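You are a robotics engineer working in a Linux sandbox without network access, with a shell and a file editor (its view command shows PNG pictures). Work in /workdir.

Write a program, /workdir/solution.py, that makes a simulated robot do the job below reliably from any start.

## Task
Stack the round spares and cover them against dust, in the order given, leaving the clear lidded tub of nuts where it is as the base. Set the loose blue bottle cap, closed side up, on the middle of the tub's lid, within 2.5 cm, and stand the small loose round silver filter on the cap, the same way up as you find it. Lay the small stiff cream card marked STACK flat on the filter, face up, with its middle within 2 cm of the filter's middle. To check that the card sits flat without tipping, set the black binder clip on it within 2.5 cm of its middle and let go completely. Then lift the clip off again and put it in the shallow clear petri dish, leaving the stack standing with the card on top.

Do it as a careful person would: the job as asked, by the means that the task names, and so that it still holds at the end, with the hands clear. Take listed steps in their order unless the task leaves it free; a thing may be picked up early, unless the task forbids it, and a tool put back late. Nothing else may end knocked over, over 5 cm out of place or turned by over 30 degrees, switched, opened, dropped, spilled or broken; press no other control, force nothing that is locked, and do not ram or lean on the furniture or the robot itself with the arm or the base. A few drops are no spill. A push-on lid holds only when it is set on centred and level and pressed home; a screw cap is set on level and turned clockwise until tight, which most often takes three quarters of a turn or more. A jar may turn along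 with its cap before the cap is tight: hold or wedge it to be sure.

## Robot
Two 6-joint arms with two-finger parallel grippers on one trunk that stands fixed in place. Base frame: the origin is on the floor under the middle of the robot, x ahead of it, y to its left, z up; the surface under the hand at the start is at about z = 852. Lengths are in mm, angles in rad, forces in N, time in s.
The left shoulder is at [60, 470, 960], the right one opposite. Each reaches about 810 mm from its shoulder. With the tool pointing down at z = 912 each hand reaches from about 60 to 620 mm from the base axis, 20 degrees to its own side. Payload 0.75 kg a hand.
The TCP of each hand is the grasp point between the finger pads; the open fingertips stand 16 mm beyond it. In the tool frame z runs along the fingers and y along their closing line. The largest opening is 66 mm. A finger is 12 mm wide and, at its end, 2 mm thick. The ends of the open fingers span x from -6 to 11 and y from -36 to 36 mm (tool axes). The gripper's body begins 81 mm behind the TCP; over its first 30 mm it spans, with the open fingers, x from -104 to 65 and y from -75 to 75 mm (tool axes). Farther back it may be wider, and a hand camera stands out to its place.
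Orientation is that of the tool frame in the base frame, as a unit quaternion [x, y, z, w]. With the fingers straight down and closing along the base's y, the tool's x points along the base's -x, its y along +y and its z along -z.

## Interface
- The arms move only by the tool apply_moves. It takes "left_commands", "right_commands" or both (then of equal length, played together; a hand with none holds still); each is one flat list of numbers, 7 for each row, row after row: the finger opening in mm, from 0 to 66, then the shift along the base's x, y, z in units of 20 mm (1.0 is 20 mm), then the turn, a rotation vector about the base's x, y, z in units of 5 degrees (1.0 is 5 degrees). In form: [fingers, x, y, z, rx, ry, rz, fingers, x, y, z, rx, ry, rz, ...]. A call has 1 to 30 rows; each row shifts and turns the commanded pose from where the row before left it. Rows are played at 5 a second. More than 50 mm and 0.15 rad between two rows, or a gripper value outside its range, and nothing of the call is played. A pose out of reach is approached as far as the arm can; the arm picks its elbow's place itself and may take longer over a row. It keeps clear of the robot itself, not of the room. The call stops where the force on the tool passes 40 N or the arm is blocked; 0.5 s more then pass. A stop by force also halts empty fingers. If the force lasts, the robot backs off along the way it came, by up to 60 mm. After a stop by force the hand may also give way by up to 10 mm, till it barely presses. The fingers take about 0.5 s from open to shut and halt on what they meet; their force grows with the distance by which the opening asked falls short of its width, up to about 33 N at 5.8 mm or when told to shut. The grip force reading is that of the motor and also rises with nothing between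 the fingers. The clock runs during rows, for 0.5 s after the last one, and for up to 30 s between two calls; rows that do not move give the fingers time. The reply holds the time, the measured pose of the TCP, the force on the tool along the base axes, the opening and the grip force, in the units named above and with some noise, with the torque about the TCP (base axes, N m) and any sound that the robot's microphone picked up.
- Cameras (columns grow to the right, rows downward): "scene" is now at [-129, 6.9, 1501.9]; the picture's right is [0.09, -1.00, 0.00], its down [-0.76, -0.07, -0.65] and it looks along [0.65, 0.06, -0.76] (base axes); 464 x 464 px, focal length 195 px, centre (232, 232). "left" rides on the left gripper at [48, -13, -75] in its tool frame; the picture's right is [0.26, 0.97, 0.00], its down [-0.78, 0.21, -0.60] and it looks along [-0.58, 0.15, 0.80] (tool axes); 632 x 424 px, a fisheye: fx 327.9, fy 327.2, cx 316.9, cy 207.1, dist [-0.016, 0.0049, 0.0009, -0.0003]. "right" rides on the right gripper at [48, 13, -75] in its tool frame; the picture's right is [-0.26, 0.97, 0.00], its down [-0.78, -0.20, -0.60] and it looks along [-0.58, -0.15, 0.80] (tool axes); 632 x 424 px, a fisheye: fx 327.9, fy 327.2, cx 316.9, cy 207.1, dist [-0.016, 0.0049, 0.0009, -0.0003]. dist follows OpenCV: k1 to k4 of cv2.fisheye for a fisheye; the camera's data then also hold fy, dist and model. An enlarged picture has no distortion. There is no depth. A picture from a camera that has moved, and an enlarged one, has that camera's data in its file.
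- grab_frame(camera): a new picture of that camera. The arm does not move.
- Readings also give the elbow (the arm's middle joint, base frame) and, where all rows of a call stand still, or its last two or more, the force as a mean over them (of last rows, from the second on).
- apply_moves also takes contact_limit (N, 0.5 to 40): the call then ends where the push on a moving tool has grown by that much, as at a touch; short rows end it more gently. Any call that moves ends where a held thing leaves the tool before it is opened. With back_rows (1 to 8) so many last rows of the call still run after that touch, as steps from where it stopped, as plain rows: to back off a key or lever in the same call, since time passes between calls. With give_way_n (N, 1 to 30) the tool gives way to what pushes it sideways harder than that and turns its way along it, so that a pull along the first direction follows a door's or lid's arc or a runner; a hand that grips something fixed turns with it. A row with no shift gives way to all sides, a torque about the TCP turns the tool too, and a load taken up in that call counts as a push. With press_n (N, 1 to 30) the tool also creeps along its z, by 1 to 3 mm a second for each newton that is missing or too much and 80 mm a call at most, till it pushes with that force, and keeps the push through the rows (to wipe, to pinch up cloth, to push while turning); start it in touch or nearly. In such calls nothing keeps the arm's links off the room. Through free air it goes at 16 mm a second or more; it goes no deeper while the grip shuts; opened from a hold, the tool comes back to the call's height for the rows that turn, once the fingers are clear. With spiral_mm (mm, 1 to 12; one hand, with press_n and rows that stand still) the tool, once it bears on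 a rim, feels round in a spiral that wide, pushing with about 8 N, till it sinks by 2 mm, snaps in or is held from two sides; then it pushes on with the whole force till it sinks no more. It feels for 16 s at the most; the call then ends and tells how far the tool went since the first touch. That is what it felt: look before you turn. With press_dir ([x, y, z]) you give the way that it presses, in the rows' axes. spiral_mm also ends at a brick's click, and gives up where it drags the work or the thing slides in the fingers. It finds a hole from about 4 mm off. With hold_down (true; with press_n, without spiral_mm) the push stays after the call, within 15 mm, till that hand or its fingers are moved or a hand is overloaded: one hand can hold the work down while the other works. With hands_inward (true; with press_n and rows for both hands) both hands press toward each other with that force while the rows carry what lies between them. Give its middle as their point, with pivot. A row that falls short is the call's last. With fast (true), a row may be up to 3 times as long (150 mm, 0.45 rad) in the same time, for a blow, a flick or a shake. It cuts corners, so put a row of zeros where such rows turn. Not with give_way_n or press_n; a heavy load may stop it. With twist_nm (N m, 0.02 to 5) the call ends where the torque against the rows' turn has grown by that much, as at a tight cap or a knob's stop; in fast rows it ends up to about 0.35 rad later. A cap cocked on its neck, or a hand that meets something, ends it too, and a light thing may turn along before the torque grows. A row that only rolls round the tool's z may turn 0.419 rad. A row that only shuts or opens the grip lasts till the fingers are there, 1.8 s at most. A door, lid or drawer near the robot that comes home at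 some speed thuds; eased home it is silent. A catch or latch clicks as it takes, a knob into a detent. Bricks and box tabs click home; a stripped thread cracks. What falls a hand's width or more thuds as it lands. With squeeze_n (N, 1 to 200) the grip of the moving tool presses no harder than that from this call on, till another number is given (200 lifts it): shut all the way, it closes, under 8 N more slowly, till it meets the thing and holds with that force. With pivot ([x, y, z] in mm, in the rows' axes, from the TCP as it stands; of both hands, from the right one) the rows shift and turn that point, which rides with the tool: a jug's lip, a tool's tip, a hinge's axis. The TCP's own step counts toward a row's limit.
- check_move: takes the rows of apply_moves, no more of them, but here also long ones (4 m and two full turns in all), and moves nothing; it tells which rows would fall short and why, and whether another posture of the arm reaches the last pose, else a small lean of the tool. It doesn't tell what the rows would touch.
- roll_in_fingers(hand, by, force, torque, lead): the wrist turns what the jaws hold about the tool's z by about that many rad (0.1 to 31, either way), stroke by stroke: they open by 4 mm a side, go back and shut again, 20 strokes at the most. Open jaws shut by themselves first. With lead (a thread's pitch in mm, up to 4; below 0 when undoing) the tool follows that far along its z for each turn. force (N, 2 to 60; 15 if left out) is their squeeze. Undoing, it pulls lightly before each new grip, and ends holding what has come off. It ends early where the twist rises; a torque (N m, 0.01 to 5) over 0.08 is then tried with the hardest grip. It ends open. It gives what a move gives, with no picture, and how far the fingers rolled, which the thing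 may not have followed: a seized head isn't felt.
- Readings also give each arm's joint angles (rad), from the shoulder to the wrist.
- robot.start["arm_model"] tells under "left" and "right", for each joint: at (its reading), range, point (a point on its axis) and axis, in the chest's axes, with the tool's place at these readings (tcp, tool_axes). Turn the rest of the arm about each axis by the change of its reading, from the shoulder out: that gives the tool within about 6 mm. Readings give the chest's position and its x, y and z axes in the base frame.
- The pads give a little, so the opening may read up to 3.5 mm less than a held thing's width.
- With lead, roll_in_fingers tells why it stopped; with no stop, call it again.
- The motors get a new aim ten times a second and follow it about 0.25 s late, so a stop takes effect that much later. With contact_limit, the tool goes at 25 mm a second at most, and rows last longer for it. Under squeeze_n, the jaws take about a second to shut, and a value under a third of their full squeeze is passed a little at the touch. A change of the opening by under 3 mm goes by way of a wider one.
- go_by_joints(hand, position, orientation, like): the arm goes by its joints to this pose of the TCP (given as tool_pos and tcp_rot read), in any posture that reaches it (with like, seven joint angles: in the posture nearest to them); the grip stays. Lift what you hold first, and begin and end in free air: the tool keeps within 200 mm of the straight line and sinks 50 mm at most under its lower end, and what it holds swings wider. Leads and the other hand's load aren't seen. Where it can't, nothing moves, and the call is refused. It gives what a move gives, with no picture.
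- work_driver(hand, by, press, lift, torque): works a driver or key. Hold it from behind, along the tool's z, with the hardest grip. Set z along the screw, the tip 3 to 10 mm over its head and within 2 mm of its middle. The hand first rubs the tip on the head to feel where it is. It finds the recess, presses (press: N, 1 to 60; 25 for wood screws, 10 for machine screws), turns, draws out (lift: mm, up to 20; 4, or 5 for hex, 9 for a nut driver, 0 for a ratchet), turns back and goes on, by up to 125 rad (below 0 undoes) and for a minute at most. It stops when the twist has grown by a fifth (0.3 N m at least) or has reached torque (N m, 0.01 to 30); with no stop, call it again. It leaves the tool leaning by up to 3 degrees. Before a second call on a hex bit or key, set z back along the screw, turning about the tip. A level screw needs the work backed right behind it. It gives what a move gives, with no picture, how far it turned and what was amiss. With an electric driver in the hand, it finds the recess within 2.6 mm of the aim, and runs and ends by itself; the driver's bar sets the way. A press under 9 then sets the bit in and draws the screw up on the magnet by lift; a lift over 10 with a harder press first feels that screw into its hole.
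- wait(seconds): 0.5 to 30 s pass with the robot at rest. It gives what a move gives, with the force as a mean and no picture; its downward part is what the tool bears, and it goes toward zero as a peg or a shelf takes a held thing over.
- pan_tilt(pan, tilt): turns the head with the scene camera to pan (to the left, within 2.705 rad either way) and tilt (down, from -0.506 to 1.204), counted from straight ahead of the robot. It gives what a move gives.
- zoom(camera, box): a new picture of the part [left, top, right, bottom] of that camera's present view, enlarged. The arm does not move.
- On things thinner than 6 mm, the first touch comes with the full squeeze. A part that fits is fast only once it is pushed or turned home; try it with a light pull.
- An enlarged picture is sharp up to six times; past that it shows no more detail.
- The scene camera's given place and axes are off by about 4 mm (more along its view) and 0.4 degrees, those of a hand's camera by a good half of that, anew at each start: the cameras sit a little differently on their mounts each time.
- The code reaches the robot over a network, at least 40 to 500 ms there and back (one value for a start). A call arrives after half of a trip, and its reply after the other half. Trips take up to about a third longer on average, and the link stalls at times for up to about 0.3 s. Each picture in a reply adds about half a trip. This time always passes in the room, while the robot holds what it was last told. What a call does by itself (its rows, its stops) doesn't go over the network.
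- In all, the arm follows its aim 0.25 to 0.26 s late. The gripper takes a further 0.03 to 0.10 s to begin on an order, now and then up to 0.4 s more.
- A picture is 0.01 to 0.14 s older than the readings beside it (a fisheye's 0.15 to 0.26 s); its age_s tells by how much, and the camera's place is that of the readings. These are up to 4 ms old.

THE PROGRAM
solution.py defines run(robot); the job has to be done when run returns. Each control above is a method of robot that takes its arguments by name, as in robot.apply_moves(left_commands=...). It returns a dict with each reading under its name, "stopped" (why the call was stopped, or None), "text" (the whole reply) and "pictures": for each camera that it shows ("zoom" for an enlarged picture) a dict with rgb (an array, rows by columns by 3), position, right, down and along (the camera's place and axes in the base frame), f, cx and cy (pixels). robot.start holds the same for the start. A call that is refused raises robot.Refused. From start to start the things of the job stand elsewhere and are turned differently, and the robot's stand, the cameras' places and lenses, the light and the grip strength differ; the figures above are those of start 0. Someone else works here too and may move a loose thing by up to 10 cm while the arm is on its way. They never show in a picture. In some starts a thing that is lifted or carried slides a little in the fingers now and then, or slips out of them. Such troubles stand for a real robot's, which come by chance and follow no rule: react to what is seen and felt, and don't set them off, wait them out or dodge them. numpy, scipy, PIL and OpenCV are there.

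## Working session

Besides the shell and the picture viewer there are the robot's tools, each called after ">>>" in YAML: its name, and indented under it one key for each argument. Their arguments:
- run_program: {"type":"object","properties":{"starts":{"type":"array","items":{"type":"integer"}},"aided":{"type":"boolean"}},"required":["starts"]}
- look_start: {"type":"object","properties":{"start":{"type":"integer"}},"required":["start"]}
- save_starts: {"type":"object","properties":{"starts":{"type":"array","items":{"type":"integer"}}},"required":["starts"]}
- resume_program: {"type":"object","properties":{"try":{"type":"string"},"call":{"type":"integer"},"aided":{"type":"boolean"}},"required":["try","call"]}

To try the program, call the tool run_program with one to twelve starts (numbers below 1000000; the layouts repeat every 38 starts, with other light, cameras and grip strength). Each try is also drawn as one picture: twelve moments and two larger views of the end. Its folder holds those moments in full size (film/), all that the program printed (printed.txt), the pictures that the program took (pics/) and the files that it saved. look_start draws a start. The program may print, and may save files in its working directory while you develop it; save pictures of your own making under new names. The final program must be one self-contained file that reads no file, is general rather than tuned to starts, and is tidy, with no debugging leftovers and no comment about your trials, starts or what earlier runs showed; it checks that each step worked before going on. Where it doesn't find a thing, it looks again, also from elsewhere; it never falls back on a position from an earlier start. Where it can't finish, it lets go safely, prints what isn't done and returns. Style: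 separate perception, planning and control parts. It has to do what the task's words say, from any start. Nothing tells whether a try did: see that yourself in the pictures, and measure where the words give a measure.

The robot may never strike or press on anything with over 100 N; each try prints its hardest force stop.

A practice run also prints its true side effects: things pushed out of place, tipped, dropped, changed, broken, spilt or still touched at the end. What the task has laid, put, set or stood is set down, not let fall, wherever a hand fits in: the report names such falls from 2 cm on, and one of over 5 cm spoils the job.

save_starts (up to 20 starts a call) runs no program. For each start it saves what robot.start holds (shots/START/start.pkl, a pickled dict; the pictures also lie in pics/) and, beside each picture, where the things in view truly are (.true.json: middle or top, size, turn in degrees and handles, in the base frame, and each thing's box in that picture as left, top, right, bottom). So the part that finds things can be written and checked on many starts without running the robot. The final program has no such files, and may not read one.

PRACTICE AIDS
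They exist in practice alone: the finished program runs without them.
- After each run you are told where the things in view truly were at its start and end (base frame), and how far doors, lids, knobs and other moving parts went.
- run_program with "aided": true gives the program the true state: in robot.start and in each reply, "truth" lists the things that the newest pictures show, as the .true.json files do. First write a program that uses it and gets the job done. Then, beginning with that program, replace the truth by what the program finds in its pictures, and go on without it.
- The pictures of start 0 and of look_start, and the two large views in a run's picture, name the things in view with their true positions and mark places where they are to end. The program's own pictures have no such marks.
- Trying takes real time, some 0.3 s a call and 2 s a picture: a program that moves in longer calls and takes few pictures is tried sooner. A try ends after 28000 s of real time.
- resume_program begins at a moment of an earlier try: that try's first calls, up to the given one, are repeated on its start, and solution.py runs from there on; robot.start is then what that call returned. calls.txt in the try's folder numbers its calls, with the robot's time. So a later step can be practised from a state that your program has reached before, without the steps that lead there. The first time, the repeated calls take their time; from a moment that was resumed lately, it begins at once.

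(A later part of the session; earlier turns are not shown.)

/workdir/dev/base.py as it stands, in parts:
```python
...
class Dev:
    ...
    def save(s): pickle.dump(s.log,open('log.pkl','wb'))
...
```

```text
truly, at the end (base frame, mm): cap middle [655.0, 120.0, 987.0], turned -112.0 degrees; tub lid middle [667.0, 112.0, 973.0], turned 82.0 degrees; spare filter middle [655.0, 123.0, 1011.0], turned -120.0 degrees; sample card middle [653.0, 125.0, 1023.0], turned -59.0 degrees; binder clip middle [409.0, 149.0, 862.0], turned 23.0 degrees; weighing dish top [406.0, 157.0, 856.0], turned -146.0 degrees; box of nitrile gloves middle [420.0, -270.0, 885.0], turned -90.0 degrees; left toolbox latch middle [582.0, -389.0, 991.0], turned to -0.0 degrees (shut 0.0, open 100.0); right lid latch middle [298.0, 685.0, 978.0], turned to 90.0 degrees (shut 0.0, open 90.0); clip jaw middle [409.0, 150.0, 868.0], turned to -0.0 degrees (shut 0.0, open 35.0); mains adaptor middle [554.0, -436.0, 873.0], turned -90.0 degrees; petri dish middle [406.0, 157.0, 859.0], turned -146.0 degrees
truly, parts that move: clip jaw turns from 0 (shut) to 35 (open) degrees: -0 at the start, -0 to -0 on the way, -0 at the end; tool drawer slides from 0 (shut) to 360 (open) mm: 0 at the start, 0 to 0 on the way, 0 at the end; right lid latch turns from 0 (shut) to 90 (open) degrees: 90 at the start, 90 to 90 on the way, 90 at the end; toolbox lid turns from 0 (shut) to 105 (open) degrees: -0 at the start, -0 to -0 on the way, -0 at the end; toolbox handle turns from 0 (shut) to 95 (open) degrees: -0 at the start, -0 to -0 on the way, -0 at the end; right toolbox latch turns from 0 (shut) to 100 (open) degrees: -0 at the start, -0 to -0 on the way, -0 at the end; left toolbox latch turns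 from 0 (shut) to 100 (open) degrees: -0 at the start, -0 to -0 on the way, -0 at the end
Done: set the cap on the tub's lid (15 mm off the middle)
Done: stand the filter on the cap (1 mm off the middle)
Done: lay the card on the filter (2 mm off the middle)
Done: set the clip on the card and let go (8 mm off the middle)
Done: put the clip in the dish (7 mm off the middle)
Done: leave the stack standing with the card on top (4 mm off the middle)
The stack stands with the card on top, and the clip is in the dish.

start 125: the program ran to its end; ended at 372 s after 196 calls; force stops 0; side effects: none; picture: runs/052_start125/film.png
truly, at the start (base frame, mm): cap middle [650.0, 300.0, 865.0], turned -90.0 degrees; tub lid middle [664.0, 173.0, 973.0], turned 154.0 degrees; spare filter middle [557.0, 365.0, 863.0], turned -85.0 degrees; sample card middle [470.0, -155.0, 918.0], turned -90.0 degrees; binder clip middle [553.0, -28.0, 858.0], turned 41.0 degrees; weighing dish top [483.0, 157.0, 856.0], turned 15.0 degrees; petri dish middle [483.0, 157.0, 859.0], turned 15.0 degrees; box of nitrile gloves middle [470.0, -220.0, 885.0], turned -90.0 degrees; clip jaw middle [552.0, -27.0, 864.0], turned to -0.0 degrees (shut 0.0, open 35.0); tub of tube nuts middle [664.0, 173.0, 911.0], turned 154.0 degrees; tube nut middle [647.0, 181.0, 862.0], turned 154.0 degrees; mains connector middle [604.0, -11.0, 860.0], turned 0.0 degrees; tube nut middle [651.0, 159.0, 862.0], turned 177.0 degrees; tool drawer middle [493.0, 270.0, 719.0], slid to 0.0 (shut 0.0, open 360.0); tube nut middle [667.0, 192.0, 862.0], turned -114.0 degrees; result slip middle [597.0, -240.0, 852.0], its own corners [[572.0, -160.0, 852.0], [572.0, -320.0, 852.0], [622.0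, -320.0, 853.0], [622.0, -160.0, 852.0]], 100% lying open
truly, at the end (base frame, mm): cap middle [658.0, 174.0, 987.0], turned -44.0 degrees; tub lid middle [664.0, 173.0, 973.0], turned 154.0 degrees; spare filter middle [655.0, 177.0, 1011.0], turned -69.0 degrees; sample card middle [655.0, 178.0, 1023.0], turned -60.0 degrees; binder clip middle [481.0, 150.0, 862.0], turned 23.0 degrees; weighing dish top [479.0, 156.0, 856.0], turned 15.0 degrees; box of nitrile gloves middle [470.0, -220.0, 885.0], turned -90.0 degrees; left toolbox latch middle [632.0, -339.0, 991.0], turned to -0.0 degrees (shut 0.0, open 100.0); right lid latch middle [348.0, 735.0, 978.0], turned to 90.0 degrees (shut 0.0, open 90.0)
truly, parts that move: clip jaw turns from 0 (shut) to 35 (open) degrees: -0 at the start, -0 to -0 on the way, -0 at the end; tool drawer slides from 0 (shut) to 360 (open) mm: 0 at the start, 0 to 0 on the way, 0 at the end; right lid latch turns from 0 (shut) to 90 (open) degrees: 90 at the start, 90 to 90 on the way, 90 at the end; left toolbox latch turns from 0 (shut) to 100 (open) degrees: -0 at the start, -0 to -0 on the way, -0 at the end; toolbox lid turns from 0 (shut) to 105 (open) degrees: -0 at the start, -0 to -0 on the way, -0 at the end; toolbox handle turns from 0 (shut) to 95 (open) degrees: -0 at the start, -0 to -0 on the way, -0 at the end; right toolbox latch turns from 0 (shut) to 100 (open) degrees: -0 at the start, -0 to -0 on the way, -0 at the end
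Done: set the cap on the tub's lid (5 mm off the middle)
Done: stand the filter on the cap (3 mm off the middle)
Done: lay the card on the filter (1 mm off the middle)
Done: set the clip on the card and let go (5 mm off the middle)
Done: put the clip in the dish (8 mm off the middle)
Done: leave the stack standing with the card on top (1 mm off the middle)
The stack stands with the card on top, and the clip is in the dish.

start 126: the program ran to its end; ended at 511 s after 223 calls; force stops 0; side effects: none; picture: runs/052_start126/film.png
truly, at the start (base frame, mm): cap middle [550.0, 200.0, 865.0], turned -90.0 degrees; tub lid middle [547.0, 85.0, 973.0], turned 174.0 degrees; spare filter middle [312.0, 156.0, 863.0], turned 47.0 degrees; sample card middle [370.0, -255.0, 918.0], turned -90.0 degrees; binder clip middle [460.0, -121.0, 858.0], turned 163.0 degrees; weighing dish top [352.0, -9.0, 856.0], turned 51.0 degrees; petri dish middle [352.0, -9.0, 859.0], turned 51.0 degrees; clip jaw middle [459.0, -122.0, 864.0], turned to -0.0 degrees (shut 0.0, open 35.0); box of nitrile gloves middle [370.0, -320.0, 885.0], turned -90.0 degrees; mains connector middle [504.0, -111.0, 860.0], turned 0.0 degrees; tub of tube nuts middle [547.0, 85.0, 911.0], turned 174.0 degrees; tube nut middle [528.0, 87.0, 862.0], turned 174.0 degrees; tube nut middle [539.0, 68.0, 862.0], turned -163.0 degrees; tube nut middle [543.0, 103.0, 862.0], turned -94.0 degrees; tube nut middle [564.0, 94.0, 862.0], turned -117.0 degrees; tool drawer middle [393.0, 170.0, 719.0], slid to 0.0 (shut 0.0, open 360.0)
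truly, at the end (base frame, mm): cap middle [544.0, 85.0, 987.0], turned -83.0 degrees; tub lid middle [545.0, 86.0, 973.0], turned 173.0 degrees; spare filter middle [542.0, 86.0, 1011.0], turned 92.0 degrees; sample card middle [542.0, 89.0, 1023.0], turned -53.0 degrees; binder clip middle [352.0, -15.0, 862.0], turned 0.0 degrees; weighing dish top [352.0, -9.0, 856.0], turned 51.0 degrees; left toolbox latch middle [532.0, -439.0, 991.0], turned to -0.0 degrees (shut 0.0, open 100.0); box of nitrile gloves middle [370.0, -320.0, 885.0], turned -90.0 degrees; right lid latch middle [248.0, 635.0, 978.0], turned to 90.0 degrees (shut 0.0, open 90.0); tube cap middle [588.0, 468.0, 953.0], turned -90.0 degrees; result slip middle [497.0, -340.0, 852.0], its own corners [[472.0, -260.0, 852.0], [472.0, -420.0, 852.0], [522.0, -420.0, 853.0], [522.0, -260.0, 852.0]], 100% lying open; mains adaptor middle [504.0, -486.0, 873.0], turned -90.0 degrees; tube cap middle [588.0, 510.0, 953.0], turned -90.0 degrees; toolbox lid middle [629.0, -560.0, 1020.0], turned to -0.0 degrees (shut 0.0, open 105.0); pen middle [537.0, -350.0, 857.0], turned -90.0 degrees; printer roll middle [512.0, 500.0, 864.0], turned -90.0 degrees
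truly, parts that move: clip jaw turns from 0 (shut) to 35 (open) degrees: -0 at the start, -0 to -0 on the way, -0 at the end; tool drawer slides from 0 (shut) to 360 (open) mm: 0 at the start, 0 to 0 on the way, 0 at the end; right lid latch turns from 0 (shut) to 90 (open) degrees: 90 at the start, 90 to 90 on the way, 90 at the end; printer flap turns from 0 (shut) to 80 (open) degrees: 0 at the start, 0 to 0 on the way, 0 at the end; left toolbox latch turns from 0 (shut) to 100 (open) degrees: -0 at the start, -0 to -0 on the way, -0 at the end; toolbox lid turns from 0 (shut) to 105 (open) degrees: -0 at the start, -0 to -0 on the way, -0 at the end; toolbox handle turns from 0 (shut) to 95 (open) degrees: -0 at the start, -0 to -0 on the way, -0 at the end
Done: set the cap on the tub's lid (1 mm off the middle)
Done: stand the filter on the cap (2 mm off the middle)
Done: lay the card on the filter (2 mm off the middle)
Done: set the clip on the card and let go (12 mm off the middle)
Done: put the clip in the dish (5 mm off the middle)
Done: leave the stack standing with the card on top (5 mm off the middle)
The stack stands with the card on top, and the clip is in the dish.

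start 130: the program ran to its end; ended at 435 s after 225 calls; force stops 0; side effects: none; picture: runs/052_start130/film.png
truly, at the start (base frame, mm): cap middle [550.0, 250.0, 865.0], turned -90.0 degrees; tub lid middle [628.0, 76.0, 973.0], turned 2.0 degrees; spare filter middle [437.0, 292.0, 863.0], turned -59.0 degrees; sample card middle [370.0, -205.0, 918.0], turned -90.0 degrees; binder clip middle [469.0, -149.0, 858.0], turned -123.0 degrees; weighing dish top [376.0, 71.0, 856.0], turned 89.0 degrees; petri dish middle [376.0, 71.0, 859.0], turned 89.0 degrees; box of nitrile gloves middle [370.0, -270.0, 885.0], turned -90.0 degrees; clip jaw middle [470.0, -149.0, 864.0], turned to -0.0 degrees (shut 0.0, open 35.0); mains connector middle [504.0, -61.0, 860.0], turned 0.0 degrees; result slip middle [497.0, -290.0, 852.0], its own corners [[472.0, -210.0, 852.0], [472.0, -370.0, 852.0], [522.0, -370.0, 853.0], [522.0, -210.0, 852.0]], 100% lying open; tub of tube nuts middle [628.0, 76.0, 911.0], turned 2.0 degrees; tool drawer middle [393.0, 220.0, 719.0], slid to 0.0 (shut 0.0, open 360.0); left toolbox latch middle [532.0, -389.0, 991.0], turned to -0.0 degrees (shut 0.0, open 100.0); tube nut middle [612.0, 87.0, 862.0], turned 48.0 degrees; pen middle [537.0, -300.0, 857.0], turned -90.0 degrees
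truly, at the end (base frame, mm): cap middle [616.0, 83.0, 987.0], turned -72.0 degrees; tub lid middle [628.0, 76.0, 973.0], turned 2.0 degrees; spare filter middle [617.0, 86.0, 1011.0], turned -36.0 degrees; sample card middle [616.0, 87.0, 1023.0], turned -61.0 degrees; binder clip middle [379.0, 64.0, 862.0], turned 8.0 degrees; weighing dish top [376.0, 71.0, 856.0], turned 89.0 degrees; left toolbox latch middle [532.0, -389.0, 991.0], turned to -0.0 degrees (shut 0.0, open 100.0); box of nitrile gloves middle [370.0, -270.0, 885.0], turned -90.0 degrees; right lid latch middle [248.0, 685.0, 978.0], turned to 90.0 degrees (shut 0.0, open 90.0); mains adaptor middle [504.0, -436.0, 873.0], turned -90.0 degrees; toolbox lid middle [629.0, -510.0, 1020.0], turned to -0.0 degrees (shut 0.0, open 105.0); right toolbox latch middle [542.0, -629.0, 991.0], turned to -0.0 degrees (shut 0.0, open 100.0); toolbox handle middle [648.0, -509.0, 1033.0], turned to -0.0 degrees (shut 0.0, open 95.0); tube cap middle [588.0, 518.0, 953.0], turned -90.0 degrees; result slip middle [497.0, -290.0, 852.0], its own corners [[472.0, -210.0, 852.0], [472.0, -370.0, 852.0], [522.0, -370.0, 853.0], [522.0, -210.0, 852.0]], 100% lying open; adaptor connector middle [490.0, -555.0, 860.0], turned -90.0 degrees
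truly, parts that move: clip jaw turns from 0 (shut) to 35 (open) degrees: -0 at the start, -0 to -0 on the way, -0 at the end; tool drawer slides from 0 (shut) to 360 (open) mm: 0 at the start, 0 to 0 on the way, 0 at the end; left toolbox latch turns from 0 (shut) to 100 (open) degrees: -0 at the start, -0 to -0 on the way, -0 at the end; right lid latch turns from 0 (shut) to 90 (open) degrees: 90 at the start, 90 to 90 on the way, 90 at the end; toolbox lid turns from 0 (shut) to 105 (open) degrees: -0 at the start, -0 to -0 on the way, -0 at the end; toolbox handle turns from 0 (shut) to 95 (open) degrees: -0 at the start, -0 to -0 on the way, -0 at the end; right toolbox latch turns from 0 (shut) to 100 (open) degrees: -0 at the start, -0 to -0 on the way, -0 at the end
Done: set the cap on the tub's lid (14 mm off the middle)
Done: stand the filter on the cap (2 mm off the middle)
Done: lay the card on the filter (2 mm off the middle)
Done: set the clip on the card and let go (5 mm off the middle)
Done: put the clip in the dish (6 mm off the middle)
Done: leave the stack standing with the card on top (2 mm off the middle)
The stack stands with the card on top, and the clip is in the dish.

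start 131: the program ran to its end; ended at 404 s after 196 calls; force stops 0; side effects: none; picture: runs/052_start131/film.png
truly, at the start (base frame, mm): cap middle [600.0, 200.0, 865.0], turned -90.0 degrees; tub lid middle [542.0, 68.0, 973.0], turned 81.0 degrees; spare filter middle [342.0, 177.0, 863.0], turned -78.0 degrees; sample card middle [420.0, -255.0, 918.0], turned -90.0 degrees; binder clip middle [423.0, -174.0, 858.0], turned 42.0 degrees; weighing dish top [466.0, -63.0, 856.0], turned -97.0 degrees; read key middle [293.0, 755.0, 1128.0], slid to -0.0 (shut 0.0, open 2.0); span key middle [293.0, 792.0, 1128.0], slid to -0.0 (shut 0.0, open 2.0); pump button middle [273.0, 697.0, 1042.0], slid to -0.0 (shut 0.0, open 2.0); printer flap middle [272.0, 745.0, 985.0], turned to -0.0 degrees (shut 0.0, open 80.0); analyser lid middle [330.0, 882.0, 1181.0], turned to 183.5 degrees (shut 0.0, open 184.0); right lid latch middle [298.0, 635.0, 978.0], turned to 90.0 degrees (shut 0.0, open 90.0); clip jaw middle [422.0, -173.0, 864.0], turned to -0.0 degrees (shut 0.0, open 35.0); box of nitrile gloves middle [420.0, -320.0, 885.0], turned -90.0 degrees; power button middle [275.0, 763.0, 914.0], slid to -0.0 (shut 0.0, open 2.0); petri dish middle [466.0, -63.0, 859.0], turned -97.0 degrees
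truly, at the end (base frame, mm): cap middle [541.0, 65.0, 987.0], turned -85.0 degrees; tub lid middle [540.0, 70.0, 973.0], turned 81.0 degrees; spare filter middle [539.0, 67.0, 1011.0], turned -109.0 degrees; sample card middle [538.0, 69.0, 1023.0], turned -76.0 degrees; binder clip middle [471.0, -62.0, 862.0], turned 74.0 degrees; weighing dish top [466.0, -63.0, 856.0], turned -97.0 degrees; right lid latch middle [298.0, 635.0, 978.0], turned to 90.0 degrees (shut 0.0, open 90.0); box of nitrile gloves middle [420.0, -320.0, 885.0], turned -90.0 degrees; left toolbox latch middle [582.0, -439.0, 991.0], turned to -0.0 degrees (shut 0.0, open 100.0); printer flap middle [272.0, 745.0, 985.0], turned to -0.0 degrees (shut 0.0, open 80.0)
truly, parts that move: read key slides from 0 (shut) to 2 (open) mm: -0 at the start, -0 to -0 on the way, -0 at the end; span key slides from 0 (shut) to 2 (open) mm: -0 at the start, -0 to -0 on the way, -0 at the end; pump button slides from 0 (shut) to 2 (open) mm: -0 at the start, -0 to -0 on the way, -0 at the end; printer flap turns from 0 (shut) to 80 (open) degrees: -0 at the start, -0 to -0 on the way, -0 at the end; analyser lid turns from 0 (shut) to 184 (open) degrees: 183.5 at the start, 183.5 to 183.5 on the way, 183.5 at the end; right lid latch turns from 0 (shut) to 90 (open) degrees: 90 at the start, 90 to 90 on the way, 90 at the end; clip jaw turns from 0 (shut) to 35 (open) degrees: -0 at the start, -0 to -0 on the way, -0 at the end; power button slides from 0 (shut) to 2 (open) mm: -0 at the start, -0 to -0 on the way, -0 at the end
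Done: set the cap on the tub's lid (3 mm off the middle)
Done: stand the filter on the cap (2 mm off the middle)
Done: lay the card on the filter (2 mm off the middle)
Done: set the clip on the card and let go (10 mm off the middle)
Done: put the clip in the dish (5 mm off the middle)
Done: leave the stack standing with the card on top (2 mm off the middle)
The stack stands with the card on top, and the clip is in the dish.

start 134: the program ran to its end; ended at 505 s after 216 calls; force stops 0; side effects: none; picture: runs/052_start134/film.png
truly, at the start (base frame, mm): cap middle [550.0, 250.0, 865.0], turned -90.0 degrees; tub lid middle [509.0, 110.0, 973.0], turned -41.0 degrees; spare filter middle [313.0, 334.0, 863.0], turned 132.0 degrees; sample card middle [370.0, -205.0, 918.0], turned -90.0 degrees; binder clip middle [419.0, -109.0, 858.0], turned 106.0 degrees; weighing dish top [319.0, -18.0, 856.0], turned 170.0 degrees; petri dish middle [319.0, -18.0, 859.0], turned 170.0 degrees; tub of tube nuts middle [509.0, 110.0, 911.0], turned -41.0 degrees; clip jaw middle [419.0, -110.0, 864.0], turned to -0.0 degrees (shut 0.0, open 35.0); box of nitrile gloves middle [370.0, -270.0, 885.0], turned -90.0 degrees; tube nut middle [490.0, 112.0, 862.0], turned 28.0 degrees; tube nut middle [525.0, 120.0, 862.0], turned -18.0 degrees; tube nut middle [523.0, 97.0, 862.0], turned -41.0 degrees; mains connector middle [504.0, -61.0, 860.0], turned 0.0 degrees; tool drawer middle [393.0, 220.0, 719.0], slid to 0.0 (shut 0.0, open 360.0); result slip middle [497.0, -290.0, 852.0], its own corners [[472.0, -210.0, 852.0], [472.0, -370.0, 852.0], [522.0, -370.0, 853.0], [522.0, -210.0, 852.0]], 100% lying open
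truly, at the end (base frame, mm): cap middle [507.0, 111.0, 987.0], turned -90.0 degrees; tub lid middle [508.0, 111.0, 973.0], turned -41.0 degrees; spare filter middle [505.0, 111.0, 1011.0], turned 116.0 degrees; sample card middle [504.0, 111.0, 1023.0], turned -57.0 degrees; binder clip middle [314.0, -19.0, 862.0], turned -112.0 degrees; weighing dish top [315.0, -24.0, 856.0], turned 170.0 degrees; left toolbox latch middle [532.0, -389.0, 991.0], turned to -0.0 degrees (shut 0.0, open 100.0); box of nitrile gloves middle [370.0, -270.0, 885.0], turned -90.0 degrees; mains adaptor middle [504.0, -436.0, 873.0], turned -90.0 degrees; toolbox lid middle [629.0, -510.0, 1020.0], turned to -0.0 degrees (shut 0.0, open 105.0); right toolbox latch middle [542.0, -629.0, 991.0], turned to -0.0 degrees (shut 0.0, open 100.0); tube cap middle [588.0, 518.0, 953.0], turned -90.0 degrees; toolbox handle middle [648.0, -509.0, 1033.0], turned to -0.0 degrees (shut 0.0, open 95.0); result slip middle [497.0, -290.0, 852.0], its own corners [[472.0, -210.0, 852.0], [472.0, -370.0, 852.0], [522.0, -370.0, 853.0], [522.0, -210.0, 852.0]], 100% lying open
truly, parts that move: clip jaw turns from 0 (shut) to 35 (open) degrees: -0 at the start, -0 to -0 on the way, -0 at the end; tool drawer slides from 0 (shut) to 360 (open) mm: 0 at the start, 0 to 0 on the way, 0 at the end; left toolbox latch turns from 0 (shut) to 100 (open) degrees: -0 at the start, -0 to -0 on the way, -0 at the end; right lid latch turns from 0 (shut) to 90 (open) degrees: 90 at the start, 90 to 90 on the way, 90 at the end; toolbox lid turns from 0 (shut) to 105 (open) degrees: -0 at the start, -0 to -0 on the way, -0 at the end; toolbox handle turns from 0 (shut) to 95 (open) degrees: -0 at the start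, -0 to -0 on the way, -0 at the end; right toolbox latch turns from 0 (shut) to 100 (open) degrees: -0 at the start, -0 to -0 on the way, -0 at the end
Done: set the cap on the tub's lid (1 mm off the middle)
Done: stand the filter on the cap (1 mm off the middle)
Done: lay the card on the filter (0 mm off the middle)
Done: set the clip on the card and let go (1 mm off the middle)
Done: put the clip in the dish (5 mm off the middle)
Done: leave the stack standing with the card on top (3 mm off the middle)
The stack stands with the card on top, and the clip is in the dish.

start 137: the program ran to its end; ended at 389 s after 207 calls; force stops 0; side effects: none; picture: runs/052_start137/film.png
truly, at the start (base frame, mm): cap middle [550.0, 250.0, 865.0], turned -90.0 degrees; tub lid middle [538.0, 97.0, 973.0], turned 106.0 degrees; spare filter middle [375.0, 244.0, 863.0], turned 5.0 degrees; sample card middle [370.0, -205.0, 918.0], turned -90.0 degrees; binder clip middle [366.0, -120.0, 858.0], turned 60.0 degrees; weighing dish top [332.0, 28.0, 856.0], turned 117.0 degrees; clip jaw middle [365.0, -120.0, 864.0], turned to -0.0 degrees (shut 0.0, open 35.0); petri dish middle [332.0, 28.0, 859.0], turned 117.0 degrees; box of nitrile gloves middle [370.0, -270.0, 885.0], turned -90.0 degrees; tub of tube nuts middle [538.0, 97.0, 911.0], turned 106.0 degrees; tube nut middle [519.0, 97.0, 862.0], turned 129.0 degrees; tube nut middle [533.0, 115.0, 862.0], turned 106.0 degrees; mains connector middle [504.0, -61.0, 860.0], turned 0.0 degrees; tube nut middle [532.0, 79.0, 862.0], turned 152.0 degrees; tube nut middle [553.0, 85.0, 862.0], turned 175.0 degrees; result slip middle [497.0, -290.0, 852.0], its own corners [[472.0, -210.0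, 852.0], [472.0, -370.0, 852.0], [522.0, -370.0, 853.0], [522.0, -210.0, 852.0]], 100% lying open
truly, at the end (base frame, mm): cap middle [539.0, 99.0, 987.0], turned -83.0 degrees; tub lid middle [537.0, 98.0, 973.0], turned 107.0 degrees; spare filter middle [540.0, 99.0, 1011.0], turned -21.0 degrees; sample card middle [539.0, 97.0, 1023.0], turned -68.0 degrees; binder clip middle [335.0, 25.0, 862.0], turned 68.0 degrees; weighing dish top [332.0, 28.0, 856.0], turned 117.0 degrees; left toolbox latch middle [532.0, -389.0, 991.0], turned to -0.0 degrees (shut 0.0, open 100.0); box of nitrile gloves middle [370.0, -270.0, 885.0], turned -90.0 degrees; right lid latch middle [248.0, 685.0, 978.0], turned to 90.0 degrees (shut 0.0, open 90.0); mains adaptor middle [504.0, -436.0, 873.0], turned -90.0 degrees; toolbox lid middle [629.0, -510.0, 1020.0], turned to -0.0 degrees (shut 0.0, open 105.0); right toolbox latch middle [542.0, -629.0, 991.0], turned to -0.0 degrees (shut 0.0, open 100.0); toolbox handle middle [648.0, -509.0, 1033.0], turned to -0.0 degrees (shut 0.0, open 95.0); result slip middle [497.0, -290.0, 852.0], its own corners [[472.0, -210.0, 852.0], [472.0, -370.0, 852.0], [522.0, -370.0, 853.0], [522.0, -210.0, 852.0]], 100% lying open
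truly, parts that move: clip jaw turns from 0 (shut) to 35 (open) degrees: -0 at the start, -0 to -0 on the way, -0 at the end; left toolbox latch turns from 0 (shut) to 100 (open) degrees: -0 at the start, -0 to -0 on the way, -0 at the end; right lid latch turns from 0 (shut) to 90 (open) degrees: 90 at the start, 90 to 90 on the way, 90 at the end; toolbox lid turns from 0 (shut) to 105 (open) degrees: -0 at the start, -0 to -0 on the way, -0 at the end; toolbox handle turns from 0 (shut) to 95 (open) degrees: -0 at the start, -0 to -0 on the way, -0 at the end; right toolbox latch turns from 0 (shut) to 100 (open) degrees: -0 at the start, -0 to -0 on the way, -0 at the end; tool drawer slides from 0 (shut) to 360 (open) mm: 0 at the start, 0 to 0 on the way, 0 at the end
Done: set the cap on the tub's lid (2 mm off the middle)
Done: stand the filter on the cap (1 mm off the middle)
Done: lay the card on the filter (1 mm off the middle)
Done: set the clip on the card and let go (7 mm off the middle)
Done: put the clip in the dish (3 mm off the middle)
Done: leave the stack standing with the card on top (1 mm off the middle)
The stack stands with the card on top, and the clip is in the dish.

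start 139: the program ran to its end; ended at 485 s after 254 calls; force stops 0; side effects: none; picture: runs/052_start139/film.png
truly, at the start (base frame, mm): cap middle [600.0, 250.0, 865.0], turned -90.0 degrees; tub lid middle [478.0, 150.0, 973.0], turned 14.0 degrees; spare filter middle [512.0, 255.0, 863.0], turned 2.0 degrees; sample card middle [420.0, -205.0, 918.0], turned -90.0 degrees; weighing dish top [425.0, 16.0, 856.0], turned 167.0 degrees; tub of tube nuts middle [478.0, 150.0, 911.0], turned 14.0 degrees; box of nitrile gloves middle [420.0, -270.0, 885.0], turned -90.0 degrees; petri dish middle [425.0, 16.0, 859.0], turned 167.0 degrees; mains connector middle [554.0, -61.0, 860.0], turned 0.0 degrees; clip jaw middle [553.0, -185.0, 864.0], turned to -0.0 degrees (shut 0.0, open 35.0); tool drawer middle [443.0, 220.0, 719.0], slid to 0.0 (shut 0.0, open 360.0); result slip middle [547.0, -290.0, 852.0], its own corners [[522.0, -210.0, 852.0], [522.0, -370.0, 852.0], [572.0, -370.0, 853.0], [572.0, -210.0, 852.0]], 100% lying open; pen middle [587.0, -300.0, 857.0], turned -90.0 degrees
truly, at the end (base frame, mm): cap middle [477.0, 149.0, 987.0], turned -98.0 degrees; tub lid middle [477.0, 151.0, 973.0], turned 14.0 degrees; spare filter middle [475.0, 150.0, 1011.0], turned -2.0 degrees; sample card middle [475.0, 151.0, 1023.0], turned -59.0 degrees; binder clip middle [432.0, 17.0, 862.0], turned 83.0 degrees; weighing dish top [425.0, 16.0, 856.0], turned 167.0 degrees; box of nitrile gloves middle [420.0, -270.0, 885.0], turned -90.0 degrees; left toolbox latch middle [582.0, -389.0, 991.0], turned to -0.0 degrees (shut 0.0, open 100.0); right lid latch middle [298.0, 685.0, 978.0], turned to 90.0 degrees (shut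 0.0, open 90.0); tub of tube nuts middle [477.0, 151.0, 911.0], turned 14.0 degrees; mains adaptor middle [554.0, -436.0, 873.0], turned -90.0 degrees
truly, parts that move: clip jaw turns from 0 (shut) to 35 (open) degrees: -0 at the start, -0 to -0 on the way, -0 at the end; tool drawer slides from 0 (shut) to 360 (open) mm: 0 at the start, 0 to 0 on the way, 0 at the end; right lid latch turns from 0 (shut) to 90 (open) degrees: 90 at the start, 90 to 90 on the way, 90 at the end; toolbox lid turns from 0 (shut) to 105 (open) degrees: -0 at the start, -0 to -0 on the way, -0 at the end; toolbox handle turns from 0 (shut) to 95 (open) degrees: -0 at the start, -0 to -0 on the way, -0 at the end; right toolbox latch turns from 0 (shut) to 100 (open) degrees: -0 at the start, -0 to -0 on the way, -0 at the end; left toolbox latch turns from 0 (shut) to 100 (open) degrees: -0 at the start, -0 to -0 on the way, -0 at the end
Done: set the cap on the tub's lid (2 mm off the middle)
Done: stand the filter on the cap (1 mm off the middle)
Done: lay the card on the filter (0 mm off the middle)
Done: set the clip on the card and let go (7 mm off the middle)
Done: put the clip in the dish (6 mm off the middle)
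Done: leave the stack standing with the card on top (3 mm off the middle)
The stack stands with the card on top, and the clip is in the dish.

start 142: the program ran to its end; ended at 405 s after 210 calls; force stops 0; side effects: none; picture: runs/052_start142/film.png
truly, at the start (base frame, mm): cap middle [550.0, 250.0, 865.0], turned -90.0 degrees; tub lid middle [600.0, 92.0, 973.0], turned -29.0 degrees; spare filter middle [475.0, 211.0, 863.0], turned 58.0 degrees; sample card middle [370.0, -205.0, 918.0], turned -90.0 degrees; binder clip middle [439.0, -58.0, 858.0], turned -113.0 degrees; weighing dish top [415.0, 111.0, 856.0], turned 50.0 degrees; petri dish middle [415.0, 111.0, 859.0], turned 50.0 degrees; box of nitrile gloves middle [370.0, -270.0, 885.0], turned -90.0 degrees; clip jaw middle [439.0, -59.0, 864.0], turned to -0.0 degrees (shut 0.0, open 35.0); mains connector middle [504.0, -61.0, 860.0], turned 0.0 degrees; tub of tube nuts middle [600.0, 92.0, 911.0], turned -29.0 degrees; tube nut middle [581.0, 90.0, 862.0], turned 40.0 degrees; tool drawer middle [393.0, 220.0, 719.0], slid to 0.0 (shut 0.0, open 360.0); tube nut middle [617.0, 83.0, 862.0], turned -29.0 degrees; result slip middle [497.0, -290.0, 852.0], its own corners [[472.0, -210.0, 852.0], [472.0, -370.0, 852.0], [522.0, -370.0, 853.0], [522.0, -210.0, 852.0]], 100% lying open; left toolbox latch middle [532.0, -389.0, 991.0], turned to -0.0 degrees (shut 0.0, open 100.0)
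truly, at the end (base frame, mm): cap middle [595.0, 94.0, 987.0], turned -86.0 degrees; tub lid middle [595.0, 96.0, 973.0], turned -29.0 degrees; spare filter middle [598.0, 94.0, 1011.0], turned 37.0 degrees; sample card middle [595.0, 94.0, 1023.0], turned -62.0 degrees; binder clip middle [413.0, 112.0, 862.0], turned -107.0 degrees; weighing dish top [415.0, 111.0, 856.0], turned 50.0 degrees; left toolbox latch middle [532.0, -389.0, 991.0], turned to -0.0 degrees (shut 0.0, open 100.0); box of nitrile gloves middle [370.0, -270.0, 885.0], turned -90.0 degrees; right lid latch middle [248.0, 685.0, 978.0], turned to 90.0 degrees (shut 0.0, open 90.0); mains adaptor middle [504.0, -436.0, 873.0], turned -90.0 degrees; tube cap middle [588.0, 518.0, 953.0], turned -90.0 degrees; toolbox lid middle [629.0, -510.0, 1020.0], turned to -0.0 degrees (shut 0.0, open 105.0); right toolbox latch middle [542.0, -629.0, 991.0], turned to -0.0 degrees (shut 0.0, open 100.0); result slip middle [497.0, -290.0, 852.0], its own corners [[472.0, -210.0, 852.0], [472.0, -370.0, 852.0], [522.0, -370.0, 853.0], [522.0, -210.0, 852.0]], 100% lying open; toolbox handle middle [648.0, -509.0, 1033.0], turned to -0.0 degrees (shut 0.0, open 95.0)
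truly, parts that move: clip jaw turns from 0 (shut) to 35 (open) degrees: -0 at the start, -0 to -0 on the way, -0 at the end; tool drawer slides from 0 (shut) to 360 (open) mm: 0 at the start, 0 to 0 on the way, 0 at the end; left toolbox latch turns from 0 (shut) to 100 (open) degrees: -0 at the start, -0 to -0 on the way, -0 at the end; right lid latch turns from 0 (shut) to 90 (open) degrees: 90 at the start, 90 to 90 on the way, 90 at the end; toolbox lid turns from 0 (shut) to 105 (open) degrees: -0 at the start, -0 to -0 on the way, -0 at the end; toolbox handle turns from 0 (shut) to 95 (open) degrees: -0 at the start, -0 to -0 on the way, -0 at the end; right toolbox latch turns from 0 (shut) to 100 (open) degrees: -0 at the start, -0 to -0 on the way, -0 at the end
Done: set the cap on the tub's lid (1 mm off the middle)
Trouble: the left hand has lost what it held
Done: stand the filter on the cap (2 mm off the middle)
Done: lay the card on the filter (3 mm off the middle)
Done: set the clip on the card and let go (2 mm off the middle)
Done: put the clip in the dish (3 mm off the middle)
Done: leave the stack standing with the card on top (3 mm off the middle)
The stack stands with the card on top, and the clip is in the dish.
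```

```bash
cd /workdir && cp solution.py dev/clean_052.txt && python3 - <<'E'
import glob
from PIL import Image, ImageDraw
z=sorted(p for p in glob.glob('/workdir/runs/052_start142/pics/*.png') if 'zoom' in p)
print(len(z))
sel=z[14:54]
W=160
sheet=Image.new('RGB',(8*W,5*W))
for k,p in enumerate(sel):
    im=Image.open(p).convert('RGB').resize((W,W))
    ImageDraw.Draw(im).text((4,4),p.split('/')[-1][:3],fill=(255,0,0))
    sheet.paste(im,((k%8)*W,(k//8)*W))
sheet.save('/workdir/view/a.png')
E
```

```text
81
```

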